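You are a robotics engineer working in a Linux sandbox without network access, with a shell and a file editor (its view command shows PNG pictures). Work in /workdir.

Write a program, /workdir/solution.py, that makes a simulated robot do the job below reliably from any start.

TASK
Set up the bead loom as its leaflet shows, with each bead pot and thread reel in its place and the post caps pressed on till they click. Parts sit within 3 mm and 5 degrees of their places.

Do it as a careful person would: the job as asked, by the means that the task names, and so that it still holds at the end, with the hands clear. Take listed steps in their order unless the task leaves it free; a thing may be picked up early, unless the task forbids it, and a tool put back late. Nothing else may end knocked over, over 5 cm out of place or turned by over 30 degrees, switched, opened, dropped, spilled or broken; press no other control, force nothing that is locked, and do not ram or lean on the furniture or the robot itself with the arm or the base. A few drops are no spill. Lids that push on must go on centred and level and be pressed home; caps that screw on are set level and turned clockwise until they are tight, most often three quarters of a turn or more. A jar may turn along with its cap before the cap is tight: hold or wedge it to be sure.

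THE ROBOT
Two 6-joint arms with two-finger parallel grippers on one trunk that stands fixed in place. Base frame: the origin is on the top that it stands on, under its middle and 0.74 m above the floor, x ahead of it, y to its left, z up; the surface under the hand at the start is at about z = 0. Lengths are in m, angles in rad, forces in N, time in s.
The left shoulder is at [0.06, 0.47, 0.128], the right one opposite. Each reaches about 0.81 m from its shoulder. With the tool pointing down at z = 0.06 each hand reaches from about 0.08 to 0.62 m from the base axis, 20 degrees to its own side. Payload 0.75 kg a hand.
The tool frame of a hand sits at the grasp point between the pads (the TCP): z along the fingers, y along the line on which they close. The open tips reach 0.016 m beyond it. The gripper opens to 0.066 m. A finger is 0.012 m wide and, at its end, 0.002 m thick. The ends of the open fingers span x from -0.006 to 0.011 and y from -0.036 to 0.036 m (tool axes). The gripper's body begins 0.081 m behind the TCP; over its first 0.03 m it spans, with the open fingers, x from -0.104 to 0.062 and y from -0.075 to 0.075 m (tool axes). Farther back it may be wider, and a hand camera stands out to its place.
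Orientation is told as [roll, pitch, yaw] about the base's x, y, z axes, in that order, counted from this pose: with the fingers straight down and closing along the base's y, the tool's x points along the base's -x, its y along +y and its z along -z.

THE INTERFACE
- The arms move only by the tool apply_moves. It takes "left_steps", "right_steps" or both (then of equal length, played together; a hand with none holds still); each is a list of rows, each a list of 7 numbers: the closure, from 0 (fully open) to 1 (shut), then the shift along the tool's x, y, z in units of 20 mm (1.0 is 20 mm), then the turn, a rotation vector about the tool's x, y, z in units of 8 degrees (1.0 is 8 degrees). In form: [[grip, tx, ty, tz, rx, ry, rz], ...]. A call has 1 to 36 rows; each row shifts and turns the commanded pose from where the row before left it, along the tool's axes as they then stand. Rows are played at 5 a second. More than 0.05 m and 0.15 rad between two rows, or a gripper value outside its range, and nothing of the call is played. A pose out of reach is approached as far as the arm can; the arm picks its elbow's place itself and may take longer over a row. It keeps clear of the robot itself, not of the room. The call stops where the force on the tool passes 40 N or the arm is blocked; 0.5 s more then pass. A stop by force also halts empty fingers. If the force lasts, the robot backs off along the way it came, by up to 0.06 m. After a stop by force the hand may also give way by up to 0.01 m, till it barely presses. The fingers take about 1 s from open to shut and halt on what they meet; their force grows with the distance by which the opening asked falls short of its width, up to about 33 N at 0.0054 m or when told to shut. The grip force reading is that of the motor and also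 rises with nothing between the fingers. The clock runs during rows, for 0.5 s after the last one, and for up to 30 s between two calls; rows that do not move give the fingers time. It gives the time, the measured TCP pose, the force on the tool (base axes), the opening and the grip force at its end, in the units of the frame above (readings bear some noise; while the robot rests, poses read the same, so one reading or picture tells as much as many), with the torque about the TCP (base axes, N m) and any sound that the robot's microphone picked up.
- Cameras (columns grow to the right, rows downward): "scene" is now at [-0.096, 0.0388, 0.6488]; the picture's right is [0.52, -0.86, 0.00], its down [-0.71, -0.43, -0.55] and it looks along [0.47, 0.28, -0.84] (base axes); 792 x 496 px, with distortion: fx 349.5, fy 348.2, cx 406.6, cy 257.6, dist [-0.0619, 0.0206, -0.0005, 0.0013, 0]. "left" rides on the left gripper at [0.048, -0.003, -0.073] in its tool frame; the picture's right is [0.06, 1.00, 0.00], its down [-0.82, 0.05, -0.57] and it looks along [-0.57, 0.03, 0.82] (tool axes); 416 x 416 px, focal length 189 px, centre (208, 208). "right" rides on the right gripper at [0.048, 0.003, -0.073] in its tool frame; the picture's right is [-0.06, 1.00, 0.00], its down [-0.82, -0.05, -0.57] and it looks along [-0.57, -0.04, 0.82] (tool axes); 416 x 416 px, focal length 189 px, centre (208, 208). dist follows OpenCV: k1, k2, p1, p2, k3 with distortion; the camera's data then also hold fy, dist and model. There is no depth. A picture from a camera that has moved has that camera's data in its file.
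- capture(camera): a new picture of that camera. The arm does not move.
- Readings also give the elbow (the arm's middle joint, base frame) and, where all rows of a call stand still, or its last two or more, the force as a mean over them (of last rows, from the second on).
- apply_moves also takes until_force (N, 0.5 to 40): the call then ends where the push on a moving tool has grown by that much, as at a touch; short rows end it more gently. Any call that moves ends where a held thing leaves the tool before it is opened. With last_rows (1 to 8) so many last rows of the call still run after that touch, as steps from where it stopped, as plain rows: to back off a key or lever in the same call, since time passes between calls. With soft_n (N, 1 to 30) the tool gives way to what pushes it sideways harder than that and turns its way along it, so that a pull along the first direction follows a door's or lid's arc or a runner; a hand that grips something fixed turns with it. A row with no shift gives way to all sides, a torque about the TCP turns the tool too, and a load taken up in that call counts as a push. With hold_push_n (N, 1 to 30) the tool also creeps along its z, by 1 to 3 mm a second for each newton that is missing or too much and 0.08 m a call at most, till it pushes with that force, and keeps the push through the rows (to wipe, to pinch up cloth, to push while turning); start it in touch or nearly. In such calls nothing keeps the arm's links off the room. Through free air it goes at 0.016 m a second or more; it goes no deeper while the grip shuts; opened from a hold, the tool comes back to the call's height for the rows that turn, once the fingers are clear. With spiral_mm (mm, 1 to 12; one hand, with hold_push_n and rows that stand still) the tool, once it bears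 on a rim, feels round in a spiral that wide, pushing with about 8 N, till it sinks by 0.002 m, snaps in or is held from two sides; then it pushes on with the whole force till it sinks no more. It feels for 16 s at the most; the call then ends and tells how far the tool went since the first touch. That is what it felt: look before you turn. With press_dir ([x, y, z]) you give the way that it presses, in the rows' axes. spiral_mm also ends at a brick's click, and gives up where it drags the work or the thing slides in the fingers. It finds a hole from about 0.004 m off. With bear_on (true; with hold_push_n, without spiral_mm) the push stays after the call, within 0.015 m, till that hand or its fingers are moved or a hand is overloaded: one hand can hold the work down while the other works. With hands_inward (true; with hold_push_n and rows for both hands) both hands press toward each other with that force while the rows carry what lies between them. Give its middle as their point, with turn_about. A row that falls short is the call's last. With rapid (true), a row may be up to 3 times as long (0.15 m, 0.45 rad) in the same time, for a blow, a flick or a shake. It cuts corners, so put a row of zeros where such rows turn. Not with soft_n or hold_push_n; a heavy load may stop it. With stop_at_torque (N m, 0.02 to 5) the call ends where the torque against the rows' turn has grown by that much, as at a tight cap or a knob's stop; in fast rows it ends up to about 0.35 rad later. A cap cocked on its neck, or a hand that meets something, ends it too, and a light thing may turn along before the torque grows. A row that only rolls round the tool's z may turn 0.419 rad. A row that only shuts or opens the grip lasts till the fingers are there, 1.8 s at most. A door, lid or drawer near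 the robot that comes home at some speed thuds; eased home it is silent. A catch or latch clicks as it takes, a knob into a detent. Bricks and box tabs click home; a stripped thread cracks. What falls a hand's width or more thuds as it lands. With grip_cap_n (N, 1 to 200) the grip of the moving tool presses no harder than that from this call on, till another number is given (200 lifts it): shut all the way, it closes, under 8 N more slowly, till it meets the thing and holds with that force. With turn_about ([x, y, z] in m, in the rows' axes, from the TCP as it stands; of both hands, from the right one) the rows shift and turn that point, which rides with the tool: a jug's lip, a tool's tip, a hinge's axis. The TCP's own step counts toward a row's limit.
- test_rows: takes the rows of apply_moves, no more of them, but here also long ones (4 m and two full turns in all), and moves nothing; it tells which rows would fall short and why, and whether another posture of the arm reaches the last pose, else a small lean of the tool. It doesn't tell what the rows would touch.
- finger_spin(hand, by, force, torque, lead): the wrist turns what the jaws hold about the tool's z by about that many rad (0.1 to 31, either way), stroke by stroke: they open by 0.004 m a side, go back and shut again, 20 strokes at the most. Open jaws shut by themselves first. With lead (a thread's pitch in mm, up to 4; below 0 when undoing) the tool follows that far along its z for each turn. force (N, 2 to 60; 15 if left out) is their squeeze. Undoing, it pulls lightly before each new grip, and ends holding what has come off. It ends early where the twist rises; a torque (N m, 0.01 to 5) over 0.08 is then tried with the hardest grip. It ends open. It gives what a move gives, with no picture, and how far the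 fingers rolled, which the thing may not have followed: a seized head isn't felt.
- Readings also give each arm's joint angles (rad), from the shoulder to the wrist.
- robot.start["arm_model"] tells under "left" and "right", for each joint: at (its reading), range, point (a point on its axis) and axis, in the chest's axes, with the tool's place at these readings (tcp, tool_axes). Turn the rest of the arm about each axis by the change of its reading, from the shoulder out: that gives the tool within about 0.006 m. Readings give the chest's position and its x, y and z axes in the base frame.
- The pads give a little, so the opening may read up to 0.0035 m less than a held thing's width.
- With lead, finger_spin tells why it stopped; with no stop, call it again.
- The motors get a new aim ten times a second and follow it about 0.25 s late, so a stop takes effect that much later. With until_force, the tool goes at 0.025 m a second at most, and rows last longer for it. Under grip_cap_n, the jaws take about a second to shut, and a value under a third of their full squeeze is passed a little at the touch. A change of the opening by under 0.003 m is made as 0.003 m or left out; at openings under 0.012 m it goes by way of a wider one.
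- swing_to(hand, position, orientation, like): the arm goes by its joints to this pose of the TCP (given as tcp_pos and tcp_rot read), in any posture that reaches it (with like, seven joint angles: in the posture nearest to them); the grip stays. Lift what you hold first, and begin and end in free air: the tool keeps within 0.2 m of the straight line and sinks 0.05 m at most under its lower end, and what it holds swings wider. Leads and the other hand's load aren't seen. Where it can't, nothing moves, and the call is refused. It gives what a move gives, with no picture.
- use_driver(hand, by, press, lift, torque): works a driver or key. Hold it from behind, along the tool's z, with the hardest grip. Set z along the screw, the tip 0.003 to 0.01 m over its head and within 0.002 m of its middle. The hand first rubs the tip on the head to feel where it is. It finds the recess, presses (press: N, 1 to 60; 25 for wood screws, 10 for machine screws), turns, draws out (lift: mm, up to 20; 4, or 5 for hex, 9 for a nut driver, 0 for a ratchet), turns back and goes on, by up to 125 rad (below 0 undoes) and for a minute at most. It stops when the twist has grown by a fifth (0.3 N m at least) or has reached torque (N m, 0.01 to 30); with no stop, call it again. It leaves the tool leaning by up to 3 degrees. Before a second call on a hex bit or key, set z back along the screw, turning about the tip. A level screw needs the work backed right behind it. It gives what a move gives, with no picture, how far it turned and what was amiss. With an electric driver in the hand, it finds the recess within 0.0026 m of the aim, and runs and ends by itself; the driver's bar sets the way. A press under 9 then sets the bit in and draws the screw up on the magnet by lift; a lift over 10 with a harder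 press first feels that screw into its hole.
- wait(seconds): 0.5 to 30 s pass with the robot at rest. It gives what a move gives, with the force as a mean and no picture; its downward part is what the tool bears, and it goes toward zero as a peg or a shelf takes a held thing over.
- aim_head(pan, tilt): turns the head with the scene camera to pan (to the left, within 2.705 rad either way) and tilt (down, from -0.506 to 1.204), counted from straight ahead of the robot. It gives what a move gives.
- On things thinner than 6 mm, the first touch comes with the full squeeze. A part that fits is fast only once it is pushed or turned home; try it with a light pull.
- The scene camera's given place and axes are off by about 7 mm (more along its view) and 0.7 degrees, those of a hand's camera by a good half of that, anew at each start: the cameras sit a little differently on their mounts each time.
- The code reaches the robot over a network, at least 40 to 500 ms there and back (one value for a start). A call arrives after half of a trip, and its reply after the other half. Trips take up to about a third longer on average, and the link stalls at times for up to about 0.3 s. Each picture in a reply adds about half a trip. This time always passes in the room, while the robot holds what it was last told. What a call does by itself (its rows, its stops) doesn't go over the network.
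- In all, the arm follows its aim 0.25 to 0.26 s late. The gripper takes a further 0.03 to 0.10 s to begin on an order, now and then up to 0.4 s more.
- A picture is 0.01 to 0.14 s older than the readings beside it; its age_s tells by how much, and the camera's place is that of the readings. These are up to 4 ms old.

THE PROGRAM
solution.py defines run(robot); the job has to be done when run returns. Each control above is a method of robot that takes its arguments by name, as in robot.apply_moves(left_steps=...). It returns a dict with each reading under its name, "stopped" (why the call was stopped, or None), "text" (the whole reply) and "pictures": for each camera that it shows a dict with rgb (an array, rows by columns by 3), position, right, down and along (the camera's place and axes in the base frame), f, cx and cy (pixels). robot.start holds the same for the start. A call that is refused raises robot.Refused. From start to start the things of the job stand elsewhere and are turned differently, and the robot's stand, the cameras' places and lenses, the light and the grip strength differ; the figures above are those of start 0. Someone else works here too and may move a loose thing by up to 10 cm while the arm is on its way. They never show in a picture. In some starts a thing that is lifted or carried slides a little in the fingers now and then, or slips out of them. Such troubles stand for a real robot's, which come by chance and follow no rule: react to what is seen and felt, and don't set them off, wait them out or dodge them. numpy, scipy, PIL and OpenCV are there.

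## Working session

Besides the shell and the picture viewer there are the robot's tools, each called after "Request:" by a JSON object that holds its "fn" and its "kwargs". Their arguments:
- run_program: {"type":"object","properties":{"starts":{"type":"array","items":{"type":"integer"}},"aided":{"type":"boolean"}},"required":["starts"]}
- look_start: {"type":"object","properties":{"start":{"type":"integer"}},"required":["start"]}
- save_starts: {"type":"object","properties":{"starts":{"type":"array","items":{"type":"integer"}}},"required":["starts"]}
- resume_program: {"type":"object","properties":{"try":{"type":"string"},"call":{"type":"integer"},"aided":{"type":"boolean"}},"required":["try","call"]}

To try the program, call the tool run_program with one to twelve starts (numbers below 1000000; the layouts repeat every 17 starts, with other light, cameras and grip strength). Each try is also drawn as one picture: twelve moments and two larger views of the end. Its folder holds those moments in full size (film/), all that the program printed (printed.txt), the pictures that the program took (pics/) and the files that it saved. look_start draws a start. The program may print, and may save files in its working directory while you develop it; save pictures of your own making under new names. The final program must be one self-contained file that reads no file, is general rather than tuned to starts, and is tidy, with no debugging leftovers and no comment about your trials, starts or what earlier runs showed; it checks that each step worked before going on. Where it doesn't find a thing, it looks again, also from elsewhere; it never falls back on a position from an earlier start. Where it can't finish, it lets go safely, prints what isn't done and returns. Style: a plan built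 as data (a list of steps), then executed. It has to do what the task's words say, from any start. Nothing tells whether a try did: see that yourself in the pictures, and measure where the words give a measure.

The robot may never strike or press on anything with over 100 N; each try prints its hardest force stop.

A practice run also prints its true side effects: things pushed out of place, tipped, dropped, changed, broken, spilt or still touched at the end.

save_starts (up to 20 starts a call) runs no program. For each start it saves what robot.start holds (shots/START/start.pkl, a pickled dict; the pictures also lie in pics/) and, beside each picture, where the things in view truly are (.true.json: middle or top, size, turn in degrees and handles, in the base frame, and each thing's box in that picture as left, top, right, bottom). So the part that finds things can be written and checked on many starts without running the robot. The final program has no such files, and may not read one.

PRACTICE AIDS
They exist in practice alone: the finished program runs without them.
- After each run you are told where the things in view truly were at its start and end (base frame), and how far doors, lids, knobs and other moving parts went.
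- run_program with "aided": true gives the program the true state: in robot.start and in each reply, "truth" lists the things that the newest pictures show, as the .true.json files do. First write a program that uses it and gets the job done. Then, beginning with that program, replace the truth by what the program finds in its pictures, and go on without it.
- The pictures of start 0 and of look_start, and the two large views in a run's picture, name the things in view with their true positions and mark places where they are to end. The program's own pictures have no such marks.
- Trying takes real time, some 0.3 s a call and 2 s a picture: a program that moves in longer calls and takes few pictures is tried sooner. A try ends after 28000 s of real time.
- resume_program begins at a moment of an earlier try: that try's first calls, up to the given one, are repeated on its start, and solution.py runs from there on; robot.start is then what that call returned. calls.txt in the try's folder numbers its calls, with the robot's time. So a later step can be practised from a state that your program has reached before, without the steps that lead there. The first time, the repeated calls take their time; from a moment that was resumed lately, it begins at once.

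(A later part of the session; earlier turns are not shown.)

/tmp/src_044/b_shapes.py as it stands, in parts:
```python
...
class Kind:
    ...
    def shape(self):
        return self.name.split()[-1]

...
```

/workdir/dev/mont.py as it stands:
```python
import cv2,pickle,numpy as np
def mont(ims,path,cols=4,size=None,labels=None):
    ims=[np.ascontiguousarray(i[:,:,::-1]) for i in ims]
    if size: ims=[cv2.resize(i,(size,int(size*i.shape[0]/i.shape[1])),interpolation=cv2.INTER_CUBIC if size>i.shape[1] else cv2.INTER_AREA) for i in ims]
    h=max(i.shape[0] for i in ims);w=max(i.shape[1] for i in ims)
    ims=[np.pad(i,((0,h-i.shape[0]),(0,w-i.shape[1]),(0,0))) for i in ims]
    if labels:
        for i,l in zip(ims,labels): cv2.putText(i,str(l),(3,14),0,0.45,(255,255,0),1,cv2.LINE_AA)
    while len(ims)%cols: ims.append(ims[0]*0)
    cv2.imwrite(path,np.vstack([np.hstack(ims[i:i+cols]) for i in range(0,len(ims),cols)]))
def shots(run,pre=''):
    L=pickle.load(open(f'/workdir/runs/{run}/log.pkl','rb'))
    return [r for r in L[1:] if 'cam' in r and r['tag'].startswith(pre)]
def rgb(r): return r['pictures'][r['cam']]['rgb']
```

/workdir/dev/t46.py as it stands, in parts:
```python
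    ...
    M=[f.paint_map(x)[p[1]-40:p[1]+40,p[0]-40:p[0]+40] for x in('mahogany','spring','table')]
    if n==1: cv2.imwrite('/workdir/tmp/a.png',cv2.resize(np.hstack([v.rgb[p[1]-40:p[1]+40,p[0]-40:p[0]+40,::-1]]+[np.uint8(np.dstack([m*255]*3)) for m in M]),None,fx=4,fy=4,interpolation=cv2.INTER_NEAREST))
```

Request:
{"fn": "run_program", "kwargs": {"starts": [166,167,168,169,170,171,172,173]}}

```text
start 166: the program ran to its end; ended at 925 s after 521 calls; force stops 0; side effects: none; picture: runs/044_start166/film.png
truly, at the start (base frame, m): loom base middle [0.279, 0.159, 0.024], turned -92.0 degrees; slotted post middle [0.476, 0.369, 0.032], turned 20.0 degrees; slotted post middle [0.026, 0.276, 0.032], turned -141.0 degrees; slotted post middle [0.06, 0.199, 0.032], turned -99.0 degrees; slotted post middle [0.314, 0.465, 0.032], turned 94.0 degrees; warp roller middle [0.425, 0.226, 0.012], turned -4.0 degrees; warp comb middle [0.252, 0.546, 0.03], turned -83.0 degrees; warp roller middle [0.385, 0.035, 0.012], turned 0.0 degrees; warp comb middle [0.434, 0.461, 0.03], turned -159.0 degrees; red bead pot middle [0.061, -0.111, 0.014], turned 28.0 degrees; white bead pot middle [0.263, -0.145, 0.014], turned 72.0 degrees; blue bead pot middle [0.344, -0.111, 0.014], turned 123.0 degrees; black thread reel middle [0.195, -0.048, 0.019], turned 27.0 degrees; yellow thread reel middle [0.43, 0.037, 0.019], turned 78.0 degrees; post cap middle [0.205, -0.108, 0.008], turned 4.0 degrees; post cap middle [0.416, -0.154, 0.008], turned -51.0 degrees
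truly, at the end (base frame, m): loom base middle [0.279, 0.162, 0.024], turned -91.0 degrees; slotted post middle [0.328, 0.306, 0.051], turned 89.0 degrees; slotted post middle [0.321, 0.016, 0.051], turned -91.0 degrees; slotted post middle [0.229, 0.018, 0.051], turned -92.0 degrees; slotted post middle [0.237, 0.308, 0.051], turned 89.0 degrees; warp roller middle [0.283, 0.307, 0.061], turned 89.0 degrees; warp comb middle [0.276, 0.06, 0.049], turned -91.0 degrees; warp roller middle [0.276, 0.018, 0.061], turned -91.0 degrees; warp comb middle [0.281, 0.264, 0.049], turned -92.0 degrees; red bead pot middle [0.254, 0.218, 0.033], turned -27.0 degrees; white bead pot middle [0.253, 0.162, 0.033], turned 52.0 degrees; blue bead pot middle [0.251, 0.107, 0.033], turned -169.0 degrees; black thread reel middle [0.315, 0.196, 0.038], turned -47.0 degrees; yellow thread reel middle [0.314, 0.127, 0.038], turned 55.0 degrees; post cap middle [0.328, 0.306, 0.083], turned -92.0 degrees; post cap middle [0.229, 0.018, 0.083], turned 88.0 degrees
The loom is set up.

start 167: the program ran to its end; ended at 1174 s after 700 calls; force stops 0; side effects: none; picture: runs/044_start167/film.png
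truly, at the start (base frame, m): loom base middle [0.29, 0.151, 0.024], turned -90.0 degrees; slotted post middle [0.178, 0.137, 0.032], turned 65.0 degrees; slotted post middle [0.329, 0.413, 0.032], turned 152.0 degrees; slotted post middle [0.148, 0.343, 0.032], turned -154.0 degrees; slotted post middle [0.442, 0.197, 0.032], turned -174.0 degrees; warp roller middle [0.389, 0.239, 0.012], turned -2.0 degrees; warp comb middle [0.042, 0.236, 0.03], turned 66.0 degrees; warp roller middle [0.401, -0.02, 0.012], turned -176.0 degrees; warp comb middle [0.397, 0.491, 0.03], turned 135.0 degrees; red bead pot middle [0.066, 0.093, 0.014], turned 115.0 degrees; white bead pot middle [0.409, -0.141, 0.014], turned -156.0 degrees; blue bead pot middle [0.323, -0.178, 0.014], turned 22.0 degrees; black thread reel middle [0.456, -0.031, 0.019], turned -170.0 degrees; yellow thread reel middle [0.44, 0.267, 0.019], turned 66.0 degrees; post cap middle [0.133, 0.067, 0.008], turned -94.0 degrees; post cap middle [0.234, -0.112, 0.008], turned -55.0 degrees
truly, at the end (base frame, m): loom base middle [0.294, 0.152, 0.024], turned -90.0 degrees; slotted post middle [0.247, 0.007, 0.051], turned 90.0 degrees; slotted post middle [0.25, 0.297, 0.051], turned 90.0 degrees; slotted post middle [0.339, 0.006, 0.051], turned -91.0 degrees; slotted post middle [0.342, 0.296, 0.051], turned 90.0 degrees; warp roller middle [0.297, 0.297, 0.061], turned 90.0 degrees; warp comb middle [0.293, 0.05, 0.049], turned 89.0 degrees; warp roller middle [0.294, 0.007, 0.061], turned -91.0 degrees; warp comb middle [0.295, 0.254, 0.049], turned 89.0 degrees; red bead pot middle [0.269, 0.208, 0.033], turned 25.0 degrees; white bead pot middle [0.268, 0.152, 0.033], turned -11.0 degrees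; blue bead pot middle [0.268, 0.095, 0.033], turned -151.0 degrees; black thread reel middle [0.331, 0.186, 0.038], turned 118.0 degrees; yellow thread reel middle [0.33, 0.117, 0.038], turned 67.0 degrees; post cap middle [0.339, 0.006, 0.083], turned 89.0 degrees; post cap middle [0.342, 0.296, 0.083], turned -90.0 degrees
The loom is set up.

start 168: the program ran to its end; ended at 1594 s after 807 calls; force stops 0; side effects: none; picture: runs/044_start168/film.png
truly, at the start (base frame, m): loom base middle [0.27, 0.13, 0.024], turned -90.0 degrees; slotted post middle [0.47, 0.376, 0.032], turned -115.0 degrees; slotted post middle [0.07, 0.318, 0.032], turned 47.0 degrees; slotted post middle [0.134, 0.185, 0.032], turned 67.0 degrees; slotted post middle [0.127, 0.302, 0.032], turned 50.0 degrees; warp roller middle [0.448, 0.176, 0.012], turned -7.0 degrees; warp comb middle [0.368, 0.459, 0.03], turned 117.0 degrees; warp roller middle [0.367, -0.02, 0.012], turned 2.0 degrees; warp comb middle [0.248, 0.527, 0.03], turned -35.0 degrees; red bead pot middle [0.361, -0.157, 0.014], turned -81.0 degrees; white bead pot middle [0.471, -0.199, 0.014], turned -155.0 degrees; blue bead pot middle [0.43, -0.117, 0.014], turned 162.0 degrees; black thread reel middle [0.132, 0.008, 0.019], turned 56.0 degrees; yellow thread reel middle [0.425, 0.296, 0.019], turned 95.0 degrees; post cap middle [0.462, -0.033, 0.008], turned -97.0 degrees; post cap middle [0.239, -0.213, 0.008], turned -36.0 degrees
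truly, at the end (base frame, m): loom base middle [0.27, 0.137, 0.024], turned -90.0 degrees; slotted post middle [0.225, 0.282, 0.051], turned 90.0 degrees; slotted post middle [0.315, -0.008, 0.051], turned -90.0 degrees; slotted post middle [0.317, 0.282, 0.051], turned -90.0 degrees; slotted post middle [0.224, -0.008, 0.051], turned 90.0 degrees; warp roller middle [0.273, 0.282, 0.061], turned 90.0 degrees; warp comb middle [0.271, 0.239, 0.049], turned 90.0 degrees; warp roller middle [0.27, -0.008, 0.061], turned -90.0 degrees; warp comb middle [0.27, 0.035, 0.049], turned -90.0 degrees; red bead pot middle [0.245, 0.193, 0.033], turned 46.0 degrees; white bead pot middle [0.244, 0.138, 0.033], turned 88.0 degrees; blue bead pot middle [0.244, 0.082, 0.033], turned -180.0 degrees; black thread reel middle [0.307, 0.172, 0.038], turned 164.0 degrees; yellow thread reel middle [0.306, 0.102, 0.038], turned 59.0 degrees; post cap middle [0.317, 0.282, 0.083], turned -90.0 degrees; post cap middle [0.315, -0.008, 0.083], turned 90.0 degrees
The loom is set up.

start 169: the program ran to its end; ended at 1218 s after 635 calls; force stops 0; side effects: none; picture: runs/044_start169/film.png
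truly, at the start (base frame, m): loom base middle [0.272, 0.103, 0.024], turned -87.0 degrees; slotted post middle [0.148, 0.198, 0.032], turned 98.0 degrees; slotted post middle [0.096, 0.306, 0.032], turned -8.0 degrees; slotted post middle [0.424, 0.18, 0.032], turned 123.0 degrees; slotted post middle [0.385, 0.397, 0.032], turned -83.0 degrees; warp roller middle [0.376, 0.225, 0.012], turned 0.0 degrees; warp comb middle [0.339, 0.347, 0.03], turned -87.0 degrees; warp roller middle [0.385, 0.035, 0.012], turned 0.0 degrees; warp comb middle [0.219, 0.381, 0.03], turned -71.0 degrees; red bead pot middle [0.434, 0.065, 0.014], turned 173.0 degrees; white bead pot middle [0.266, -0.148, 0.014], turned -108.0 degrees; blue bead pot middle [0.153, -0.076, 0.014], turned 58.0 degrees; black thread reel middle [0.323, -0.167, 0.019], turned -171.0 degrees; yellow thread reel middle [0.408, -0.125, 0.019], turned 5.0 degrees; post cap middle [0.545, -0.109, 0.008], turned -127.0 degrees; post cap middle [0.083, -0.103, 0.008], turned 86.0 degrees
truly, at the end (base frame, m): loom base middle [0.271, 0.099, 0.024], turned -87.0 degrees; slotted post middle [0.234, -0.048, 0.051], turned 93.0 degrees; slotted post middle [0.325, -0.043, 0.051], turned 94.0 degrees; slotted post middle [0.217, 0.241, 0.051], turned 93.0 degrees; slotted post middle [0.309, 0.247, 0.051], turned -87.0 degrees; warp roller middle [0.263, 0.244, 0.061], turned 93.0 degrees; warp comb middle [0.265, 0.201, 0.049], turned -87.0 degrees; warp roller middle [0.28, -0.045, 0.061], turned 94.0 degrees; warp comb middle [0.277, -0.002, 0.049], turned -87.0 degrees; red bead pot middle [0.242, 0.154, 0.033], turned 123.0 degrees; white bead pot middle [0.245, 0.099, 0.033], turned 94.0 degrees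; blue bead pot middle [0.248, 0.043, 0.033], turned 26.0 degrees; black thread reel middle [0.305, 0.137, 0.038], turned -148.0 degrees; yellow thread reel middle [0.309, 0.067, 0.038], turned 82.0 degrees; post cap middle [0.217, 0.241, 0.083], turned 94.0 degrees; post cap middle [0.309, 0.247, 0.083], turned -87.0 degrees
The loom is set up.

start 170: the program ran to its end; ended at 1254 s after 655 calls; force stops 0; side effects: none; picture: runs/044_start170/film.png
truly, at the start (base frame, m): loom base middle [0.169, 0.245, 0.024], turned 0.0 degrees; slotted post middle [0.383, 0.522, 0.032], turned -20.0 degrees; slotted post middle [0.257, 0.52, 0.032], turned 60.0 degrees; slotted post middle [0.294, 0.09, 0.032], turned 66.0 degrees; slotted post middle [0.208, 0.453, 0.032], turned -132.0 degrees; warp roller middle [0.126, 0.092, 0.012], turned -93.0 degrees; warp comb middle [0.308, 0.365, 0.03], turned -73.0 degrees; warp roller middle [0.401, 0.105, 0.012], turned -157.0 degrees; warp comb middle [0.317, 0.492, 0.03], turned -167.0 degrees; red bead pot middle [0.436, -0.01, 0.014], turned -68.0 degrees; white bead pot middle [0.398, 0.241, 0.014], turned -177.0 degrees; blue bead pot middle [0.111, -0.014, 0.014], turned 67.0 degrees; black thread reel middle [0.304, -0.164, 0.019], turned 146.0 degrees; yellow thread reel middle [0.527, 0.388, 0.019], turned -54.0 degrees; post cap middle [0.312, 0.016, 0.008], turned 2.0 degrees; post cap middle [0.196, -0.027, 0.008], turned -73.0 degrees
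truly, at the end (base frame, m): loom base middle [0.225, 0.291, 0.024], turned 30.0 degrees; slotted post middle [0.122, 0.178, 0.051], turned 30.0 degrees; slotted post middle [0.374, 0.323, 0.051], turned 30.0 degrees; slotted post middle [0.076, 0.258, 0.051], turned 31.0 degrees; slotted post middle [0.328, 0.403, 0.051], turned -150.0 degrees; warp roller middle [0.351, 0.362, 0.061], turned -150.0 degrees; warp comb middle [0.313, 0.342, 0.049], turned -150.0 degrees; warp roller middle [0.099, 0.218, 0.061], turned -150.0 degrees; warp comb middle [0.137, 0.24, 0.049], turned -150.0 degrees; red bead pot middle [0.19, 0.24, 0.033], turned -163.0 degrees; white bead pot middle [0.238, 0.268, 0.033], turned -148.0 degrees; blue bead pot middle [0.287, 0.295, 0.033], turned 97.0 degrees; black thread reel middle [0.177, 0.304, 0.038], turned 104.0 degrees; yellow thread reel middle [0.238, 0.339, 0.038], turned -169.0 degrees; post cap middle [0.122, 0.178, 0.083], turned -150.0 degrees; post cap middle [0.374, 0.323, 0.083], turned -150.0 degrees
The loom is set up.

start 171: the program ran to its end; ended at 1035 s after 553 calls; force stops 0; side effects: none; picture: runs/044_start171/film.png
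truly, at the start (base frame, m): loom base middle [0.283, 0.154, 0.024], turned -87.0 degrees; slotted post middle [0.095, 0.113, 0.032], turned -53.0 degrees; slotted post middle [0.446, 0.441, 0.032], turned -76.0 degrees; slotted post middle [0.162, 0.311, 0.032], turned 126.0 degrees; slotted post middle [0.106, 0.187, 0.032], turned 67.0 degrees; warp roller middle [0.213, 0.423, 0.012], turned 147.0 degrees; warp comb middle [0.047, 0.309, 0.03], turned 22.0 degrees; warp roller middle [0.428, 0.198, 0.012], turned -14.0 degrees; warp comb middle [0.355, 0.448, 0.03], turned 102.0 degrees; red bead pot middle [0.09, 0.028, 0.014], turned 88.0 degrees; white bead pot middle [0.202, -0.079, 0.014], turned -126.0 degrees; blue bead pot middle [0.252, -0.197, 0.014], turned -71.0 degrees; black thread reel middle [0.499, -0.15, 0.019], turned 144.0 degrees; yellow thread reel middle [0.332, -0.071, 0.019], turned -176.0 degrees; post cap middle [0.405, -0.053, 0.008], turned 24.0 degrees; post cap middle [0.418, -0.11, 0.008], turned 80.0 degrees
truly, at the end (base frame, m): loom base middle [0.283, 0.154, 0.024], turned -87.0 degrees; slotted post middle [0.336, 0.012, 0.051], turned 93.0 degrees; slotted post middle [0.231, 0.297, 0.051], turned -87.0 degrees; slotted post middle [0.244, 0.007, 0.051], turned -87.0 degrees; slotted post middle [0.323, 0.301, 0.051], turned -87.0 degrees; warp roller middle [0.29, 0.01, 0.061], turned 93.0 degrees; warp comb middle [0.288, 0.052, 0.049], turned 92.0 degrees; warp roller middle [0.278, 0.299, 0.061], turned 93.0 degrees; warp comb middle [0.279, 0.256, 0.049], turned 93.0 degrees; red bead pot middle [0.255, 0.208, 0.033], turned 126.0 degrees; white bead pot middle [0.258, 0.152, 0.033], turned 128.0 degrees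; blue bead pot middle [0.26, 0.097, 0.033], turned 167.0 degrees; black thread reel middle [0.318, 0.191, 0.038], turned -141.0 degrees; yellow thread reel middle [0.321, 0.121, 0.038], turned -156.0 degrees; post cap middle [0.231, 0.297, 0.083], turned -87.0 degrees; post cap middle [0.323, 0.301, 0.083], turned 93.0 degrees
The loom is set up.

start 172: the program ran to its end; ended at 906 s after 553 calls; force stops 0; side effects: none; picture: runs/044_start172/film.png
truly, at the start (base frame, m): loom base middle [0.264, 0.112, 0.024], turned -83.0 degrees; slotted post middle [0.276, 0.323, 0.032], turned -76.0 degrees; slotted post middle [0.13, 0.213, 0.032], turned -144.0 degrees; slotted post middle [0.439, 0.26, 0.032], turned -41.0 degrees; slotted post middle [0.092, 0.037, 0.032], turned -18.0 degrees; warp roller middle [0.391, 0.21, 0.012], turned -3.0 degrees; warp comb middle [0.439, 0.332, 0.03], turned -100.0 degrees; warp roller middle [0.382, -0.033, 0.012], turned 2.0 degrees; warp comb middle [0.042, 0.311, 0.03], turned -174.0 degrees; red bead pot middle [0.297, -0.107, 0.014], turned 33.0 degrees; white bead pot middle [0.439, -0.067, 0.014], turned 97.0 degrees; blue bead pot middle [0.109, -0.184, 0.014], turned -4.0 degrees; black thread reel middle [0.412, -0.147, 0.019], turned 46.0 degrees; yellow thread reel middle [0.443, 0.05, 0.019], turned 78.0 degrees; post cap middle [0.187, -0.155, 0.008], turned -175.0 degrees; post cap middle [0.203, -0.208, 0.008], turned 68.0 degrees
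truly, at the end (base frame, m): loom base middle [0.264, 0.112, 0.024], turned -83.0 degrees; slotted post middle [0.291, 0.261, 0.051], turned -83.0 degrees; slotted post middle [0.2, 0.25, 0.051], turned 98.0 degrees; slotted post middle [0.237, -0.038, 0.051], turned -83.0 degrees; slotted post middle [0.328, -0.026, 0.051], turned -83.0 degrees; warp roller middle [0.247, 0.255, 0.061], turned 97.0 degrees; warp comb middle [0.251, 0.213, 0.049], turned -83.0 degrees; warp roller middle [0.283, -0.032, 0.061], turned -82.0 degrees; warp comb middle [0.277, 0.01, 0.049], turned -83.0 degrees; red bead pot middle [0.232, 0.164, 0.033], turned -122.0 degrees; white bead pot middle [0.238, 0.109, 0.033], turned 159.0 degrees; blue bead pot middle [0.245, 0.052, 0.033], turned -54.0 degrees; black thread reel middle [0.295, 0.151, 0.038], turned -125.0 degrees; yellow thread reel middle [0.304, 0.082, 0.038], turned 68.0 degrees; post cap middle [0.2, 0.25, 0.083], turned 98.0 degrees; post cap middle [0.237, -0.037, 0.084], turned -83.0 degrees
The loom is set up.

start 173: the program ran to its end; ended at 794 s after 475 calls; force stops 0; side effects: none; picture: runs/044_start173/film.png
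truly, at the start (base frame, m): loom base middle [0.263, 0.211, 0.024], turned -92.0 degrees; slotted post middle [0.282, 0.492, 0.032], turned 41.0 degrees; slotted post middle [0.37, 0.466, 0.032], turned 2.0 degrees; slotted post middle [0.493, 0.5, 0.032], turned 103.0 degrees; slotted post middle [0.113, 0.201, 0.032], turned 131.0 degrees; warp roller middle [0.387, 0.269, 0.012], turned -3.0 degrees; warp comb middle [0.105, 0.297, 0.03], turned 159.0 degrees; warp roller middle [0.374, 0.077, 0.012], turned -6.0 degrees; warp comb middle [0.441, 0.32, 0.03], turned 11.0 degrees; red bead pot middle [0.211, -0.041, 0.014], turned 34.0 degrees; white bead pot middle [0.375, -0.062, 0.014], turned -3.0 degrees; blue bead pot middle [0.432, -0.076, 0.014], turned 87.0 degrees; black thread reel middle [0.43, 0.131, 0.019], turned -133.0 degrees; yellow thread reel middle [0.374, 0.395, 0.019], turned -70.0 degrees; post cap middle [0.44, 0.06, 0.008], turned 15.0 degrees; post cap middle [0.13, -0.055, 0.008], turned -84.0 degrees
truly, at the end (base frame, m): loom base middle [0.263, 0.212, 0.024], turned -92.0 degrees; slotted post middle [0.314, 0.356, 0.051], turned -92.0 degrees; slotted post middle [0.222, 0.359, 0.051], turned -92.0 degrees; slotted post middle [0.213, 0.069, 0.051], turned -92.0 degrees; slotted post middle [0.304, 0.066, 0.051], turned -92.0 degrees; warp roller middle [0.268, 0.357, 0.061], turned 88.0 degrees; warp comb middle [0.259, 0.11, 0.049], turned -92.0 degrees; warp roller middle [0.259, 0.067, 0.061], turned 88.0 degrees; warp comb middle [0.266, 0.314, 0.049], turned 88.0 degrees; red bead pot middle [0.239, 0.269, 0.033], turned -40.0 degrees; white bead pot middle [0.237, 0.213, 0.033], turned -5.0 degrees; blue bead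 pot middle [0.235, 0.158, 0.033], turned -130.0 degrees; black thread reel middle [0.3, 0.246, 0.038], turned -172.0 degrees; yellow thread reel middle [0.297, 0.176, 0.038], turned -126.0 degrees; post cap middle [0.222, 0.359, 0.083], turned -92.0 degrees; post cap middle [0.314, 0.356, 0.083], turned -92.0 degrees
The loom is set up.
```

```bash
cd /workdir; ls runs/044_start166; for s in 166 167 168 169 170 171 172 173; do echo -n "$s: "; ls runs/044_start$s/pics | grep 'scene.png' | cut -c1-4 | tr -d '_' | tr '\n' ' '; echo; done; python3 - <<'E'
import cv2,numpy as np,glob
ims=[]
for s in range(166,174):
    im=cv2.imread(sorted(glob.glob(f'runs/044_start{s}/film/*.png'))[-1]); h,w=im.shape[:2]
    c=im[int(h*.12):int(h*.72),int(w*.15):int(w*.72)]; c=cv2.resize(c,(640,420),interpolation=cv2.INTER_CUBIC); cv2.putText(c,str(s),(5,25),0,0.8,(0,255,255),2); ims.append(c)
print(im.shape)
ims.append(np.zeros_like(ims[0]))
cv2.imwrite('tmp/a.png',np.vstack([np.hstack(ims[i:i+3]) for i in (0,3,6)]))
E
```

```text
calls.txt
film
film.png
pics
printed.txt
solution.py
166: 000 007 028 
167: 000 007 028 265 267 269 
168: 000 007 029 082 084 086 167 185 187 189 209 222 436 448 460 472 
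169: 000 007 029 248 250 252 
170: 000 007 010 012 035 038 040 230 502 554 
171: 000 007 029 
172: 000 007 029 
173: 000 007 028 
(400, 640, 3)
```

View /workdir/tmp/a.png

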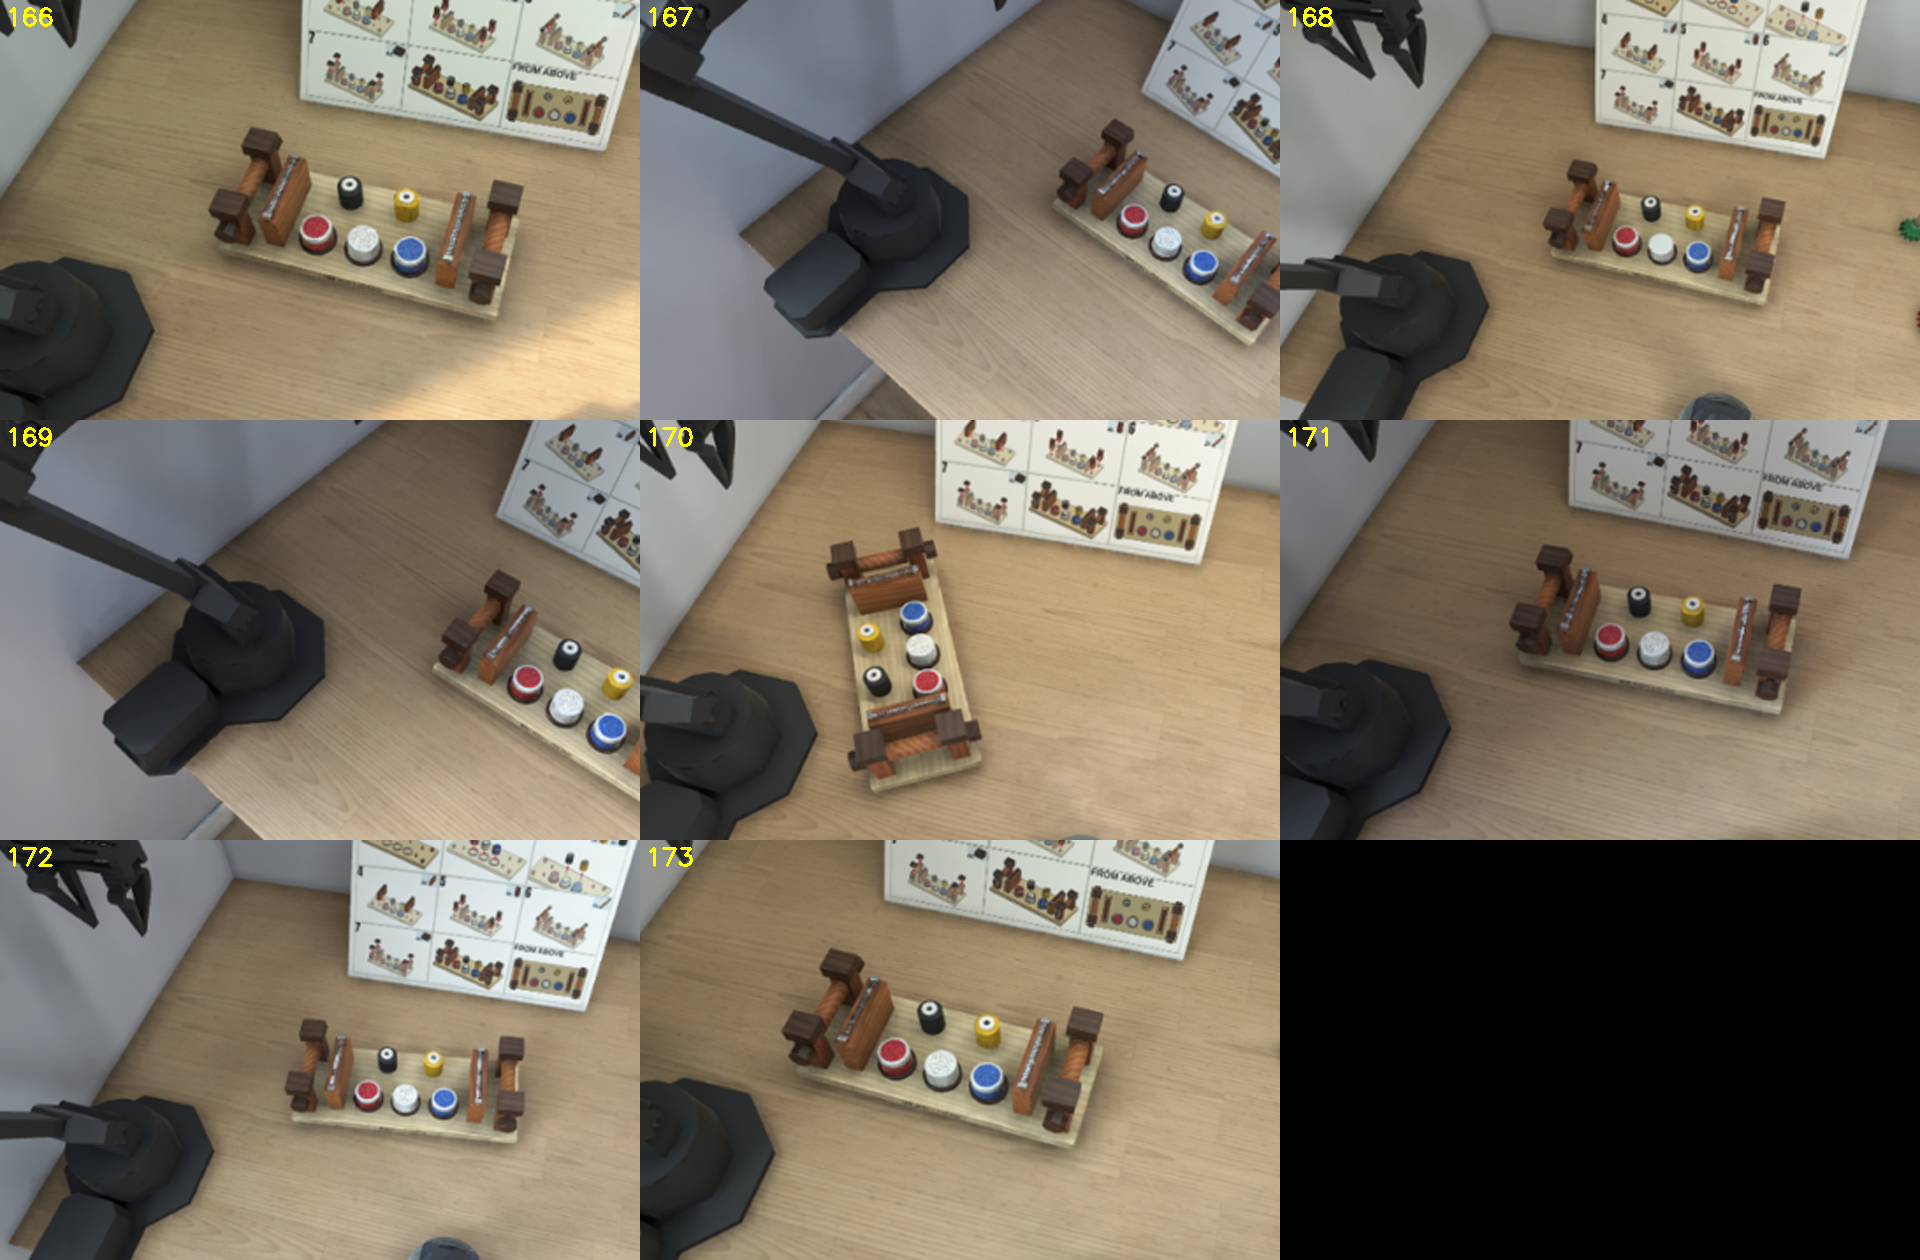

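```bash
cd /workdir && cat /tmp/pm.py; ls runs/044_start168/pics | grep png | tr '\n' ' ' | sed 's/.png//g; s/_left/L/g; s/_right/R/g; s/_scene/S/g'
```

```text
import sys,glob,cv2; sys.path.insert(0,'/workdir/dev')
from mont import mont
run=sys.argv[3]; ims=[];L=[]
for n in sys.argv[4].split(','):
    f=glob.glob('/workdir/runs/%s/pics/%03d_*.png'%(run,int(n)))[0]; ims.append(cv2.imread(f)[:,:,::-1]); L.append(f.split('/')[-1])
mont(ims,'/workdir/tmp/a.png',int(sys.argv[1]),int(sys.argv[2]),L)
000L 000R 000S 007S 010L 012L 015L 019R 022R 025R 029S 032R 035R 045R 050R 059R 064R 067R 082S 084S 086S 087L 088R 090R 093R 096R 098R 101R 103R 106R 109R 118R 130R 133R 143R 155L 158L 167S 169L 172L 185S 187S 189S 190L 191R 193L 195L 198L 201L 209S 211L 214L 222S 224R 229L 232L 240R 243R 252R 256R 263R 267L 270L 278L 282L 291L 294L 297L 305L 309L 317L 319L 322L 330L 334L 342L 345L 348L 356L 360L 368L 372L 375L 385L 389L 396L 399L 402L 411L 415L 422L 425L 428L 436S 438L 441L 448S 450L 453L 460S 462L 465L 472S 474L 477L 485L 496L 499L 507L 511L 518L 521L 524L 534L 544L 547L 556L 560L 567L 570L 573L 581L 585L 593L 596R 599R 606R 610R 617R 620R 623R 630R 641L 644L 651L 654L 664L 674R 677R 684R 696L 699L 706L 709L 720L 731R 734R 741R 744R 755R 764R 767R 774R 777R 787R 798L 800L 802L 805R 808R 817R 828L 831L 839L 843L 851L 854L 856L 858L 
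```

```bash
cd /workdir && python3 /tmp/pm.py 4 416 044_start168 64,67,82,84,87,88,90,93,96,98,101,103,106,109,118,130
```

```text
(no output)
```

View /workdir/tmp/a.png

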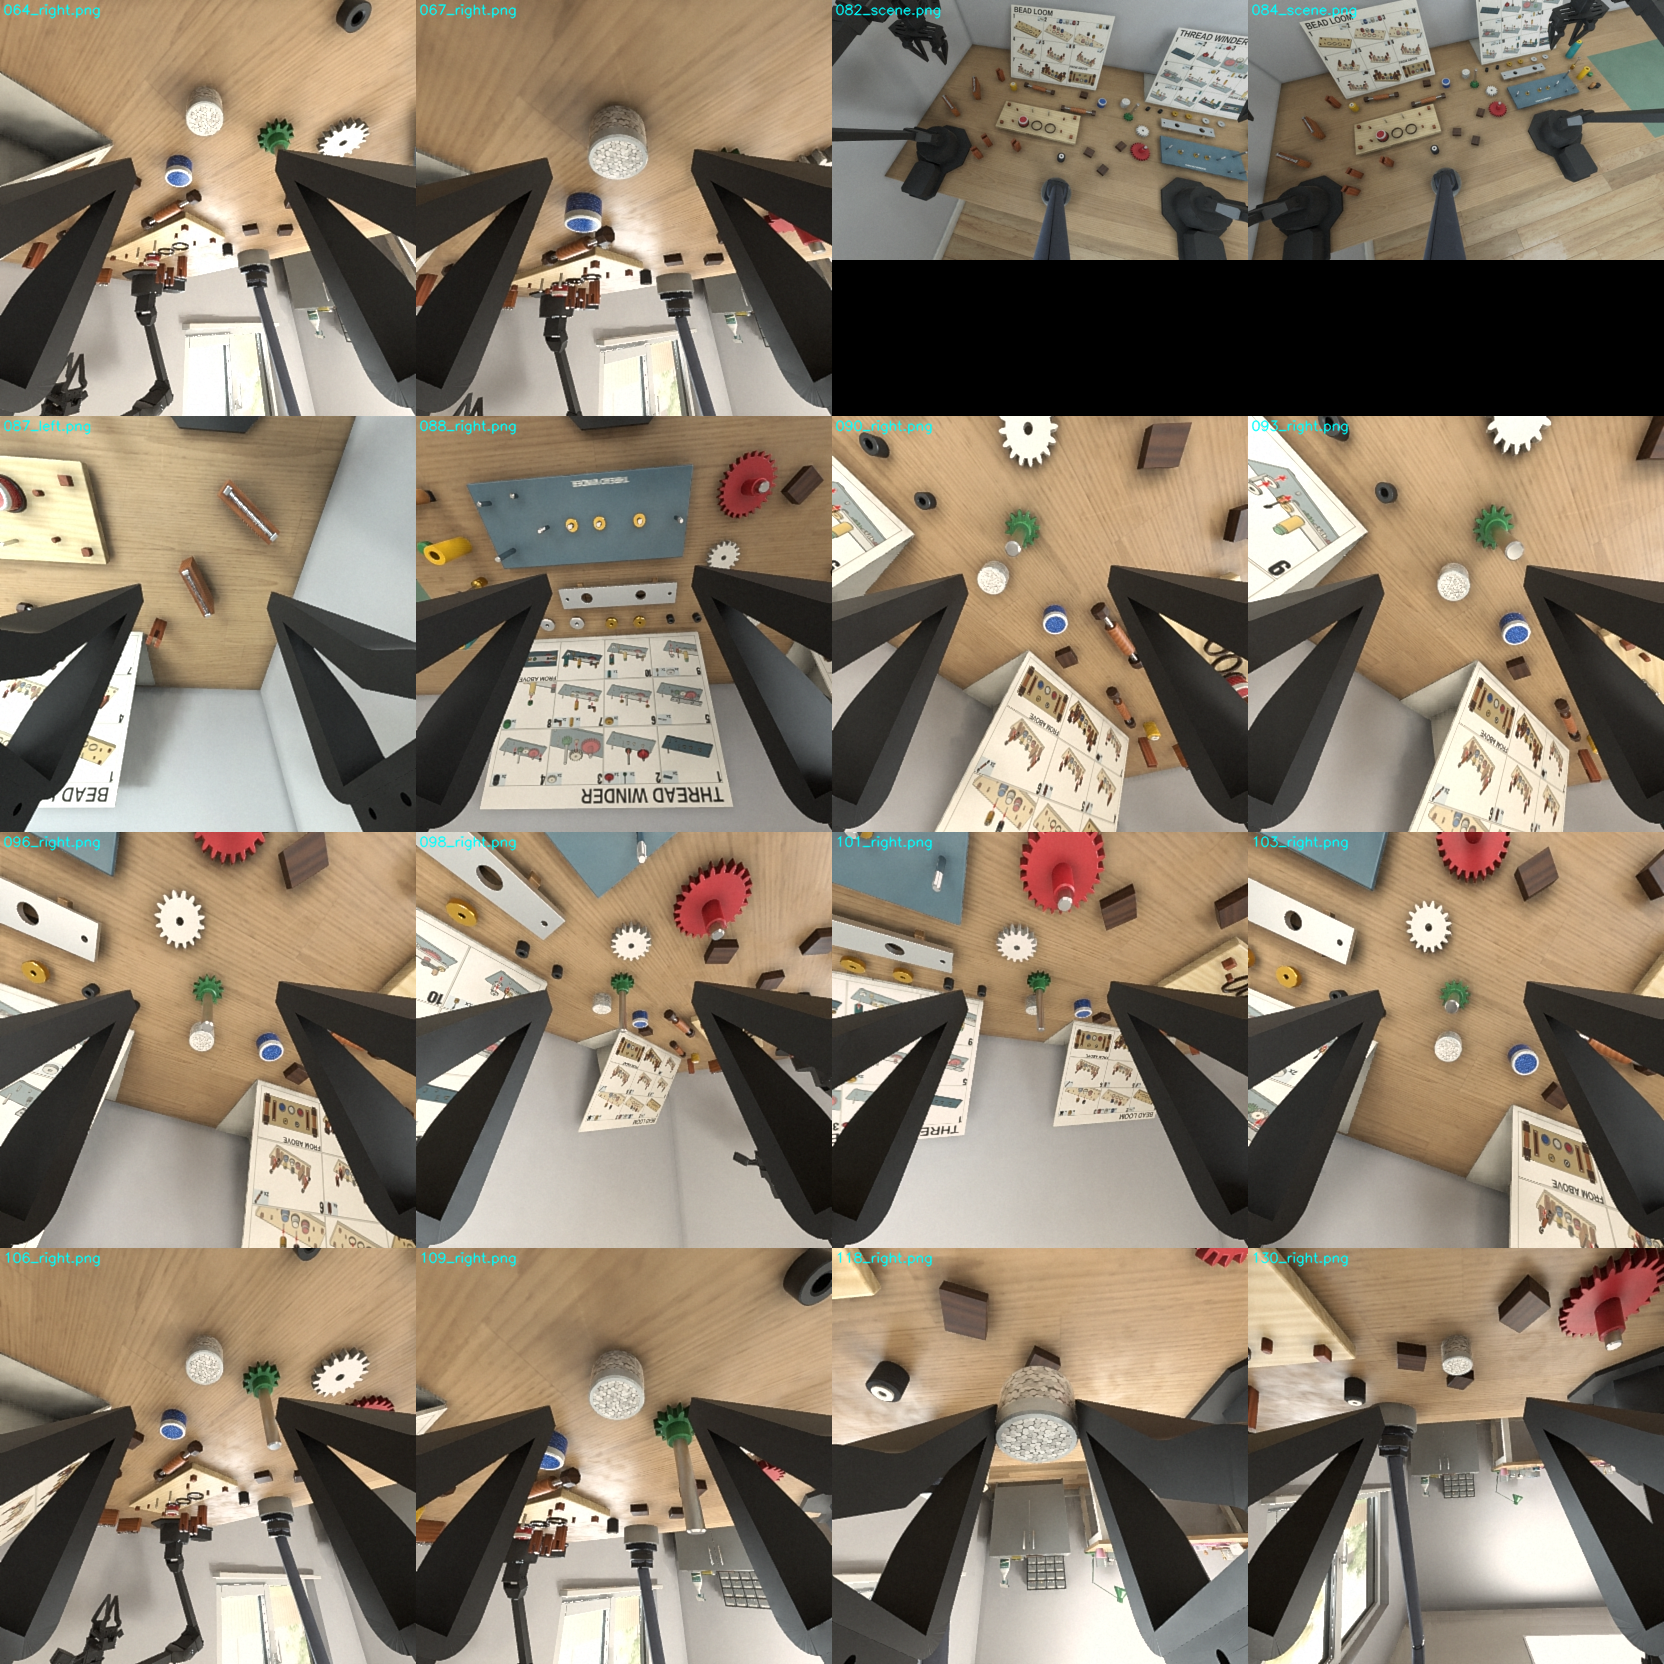

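```bash
cd /workdir && python3 /tmp/pm.py 4 416 044_start168 143,155,158,169,172,193,198,201,211,229,240,243,252,256,263,856
```

```text
(no output)
```

View /workdir/tmp/a.png

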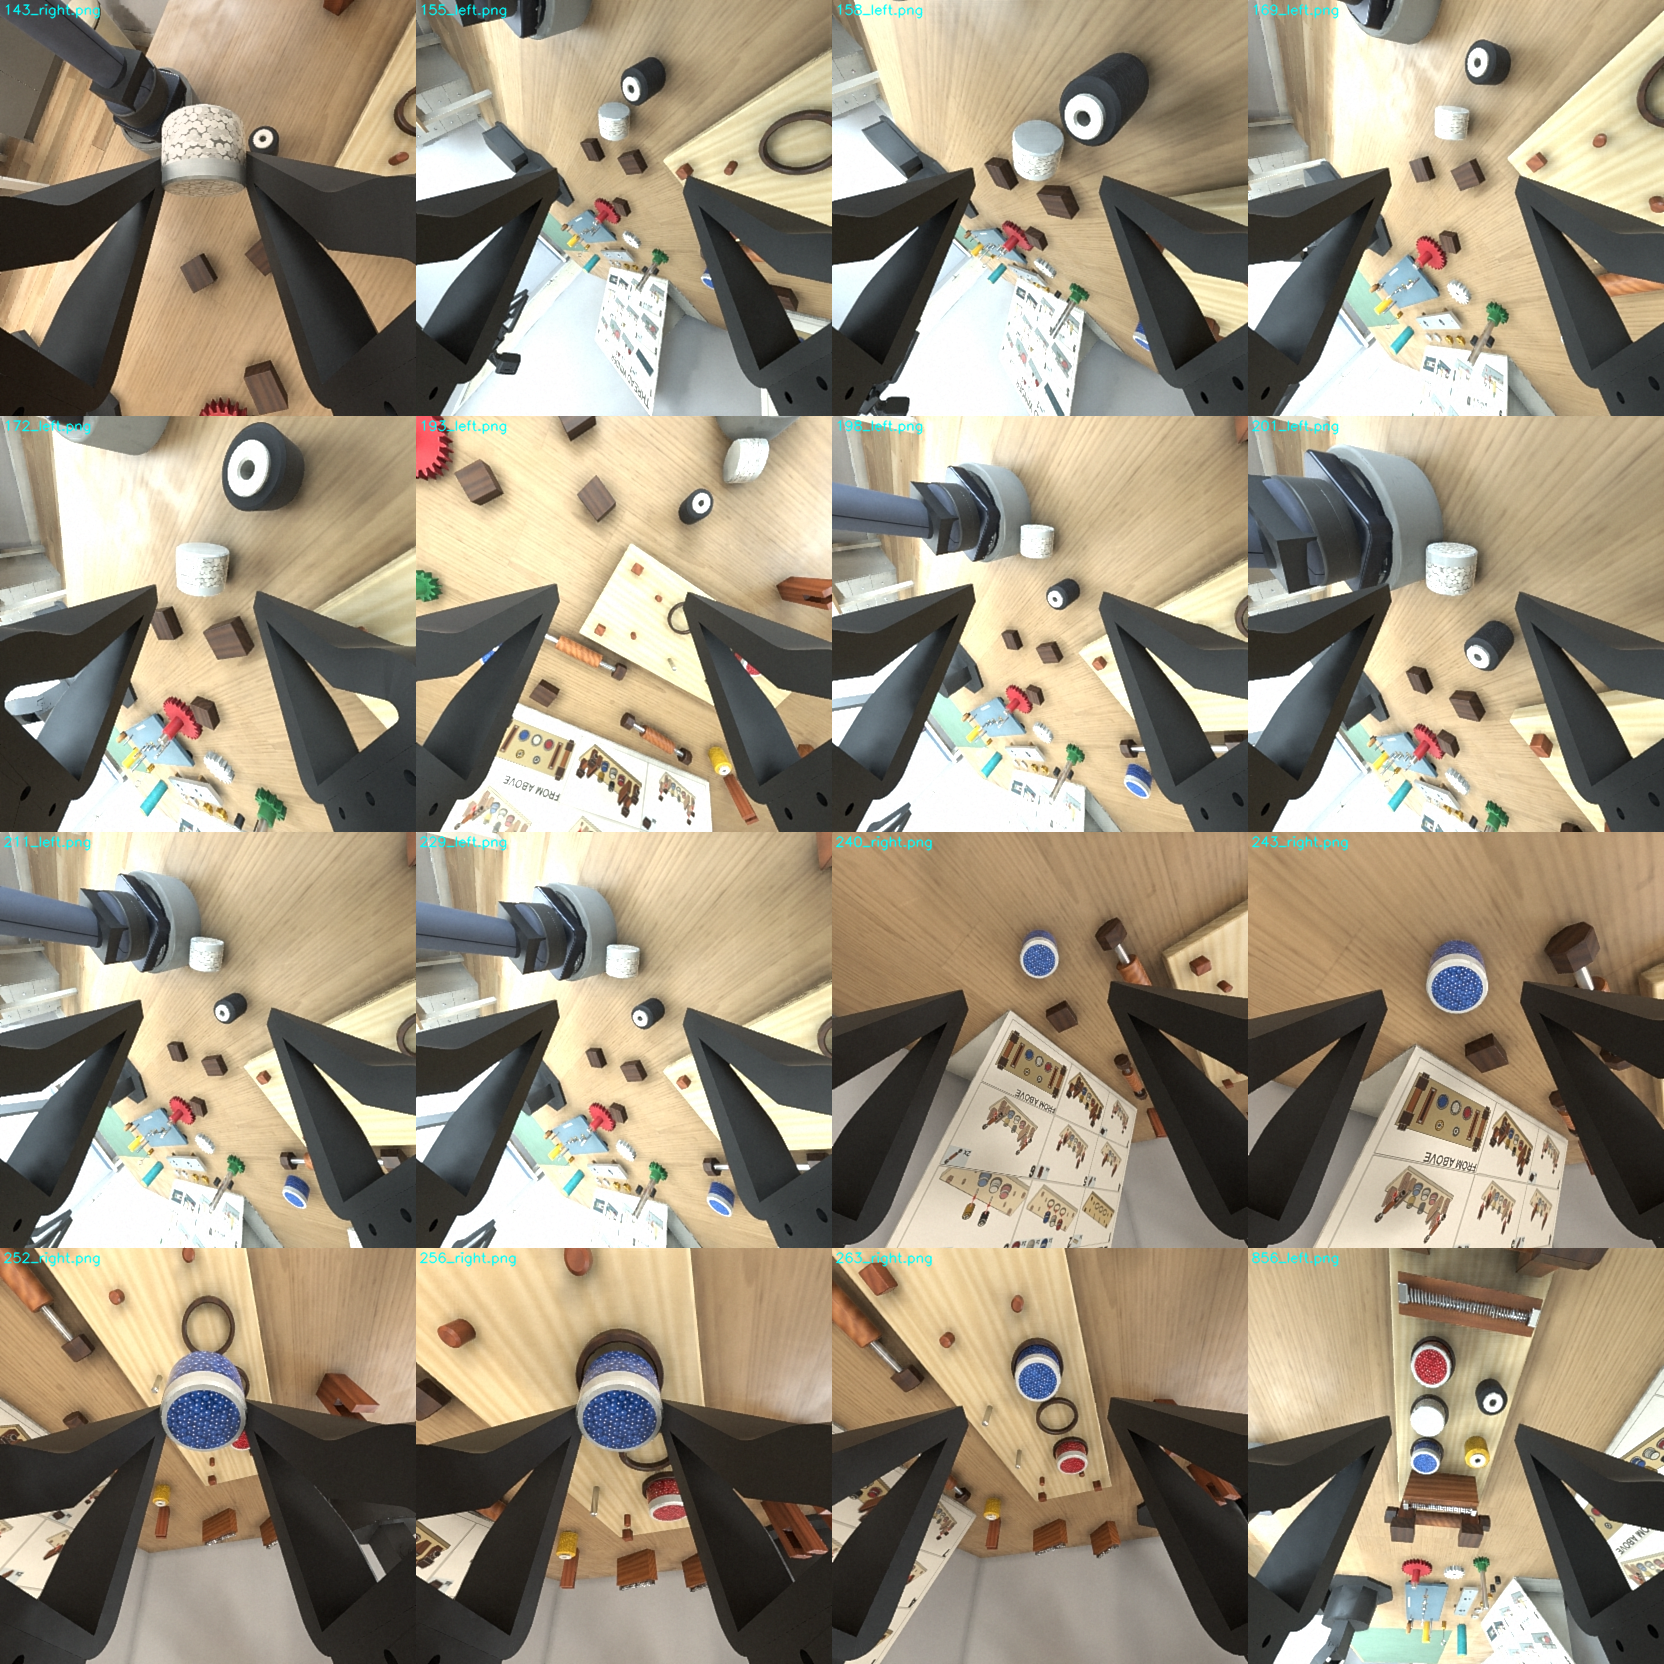

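```bash
cd /workdir && python3 /tmp/pm.py 4 416 044_start168 438,441,450,462,474,477,485,496,499,507,511,518
```

```text
(no output)
```

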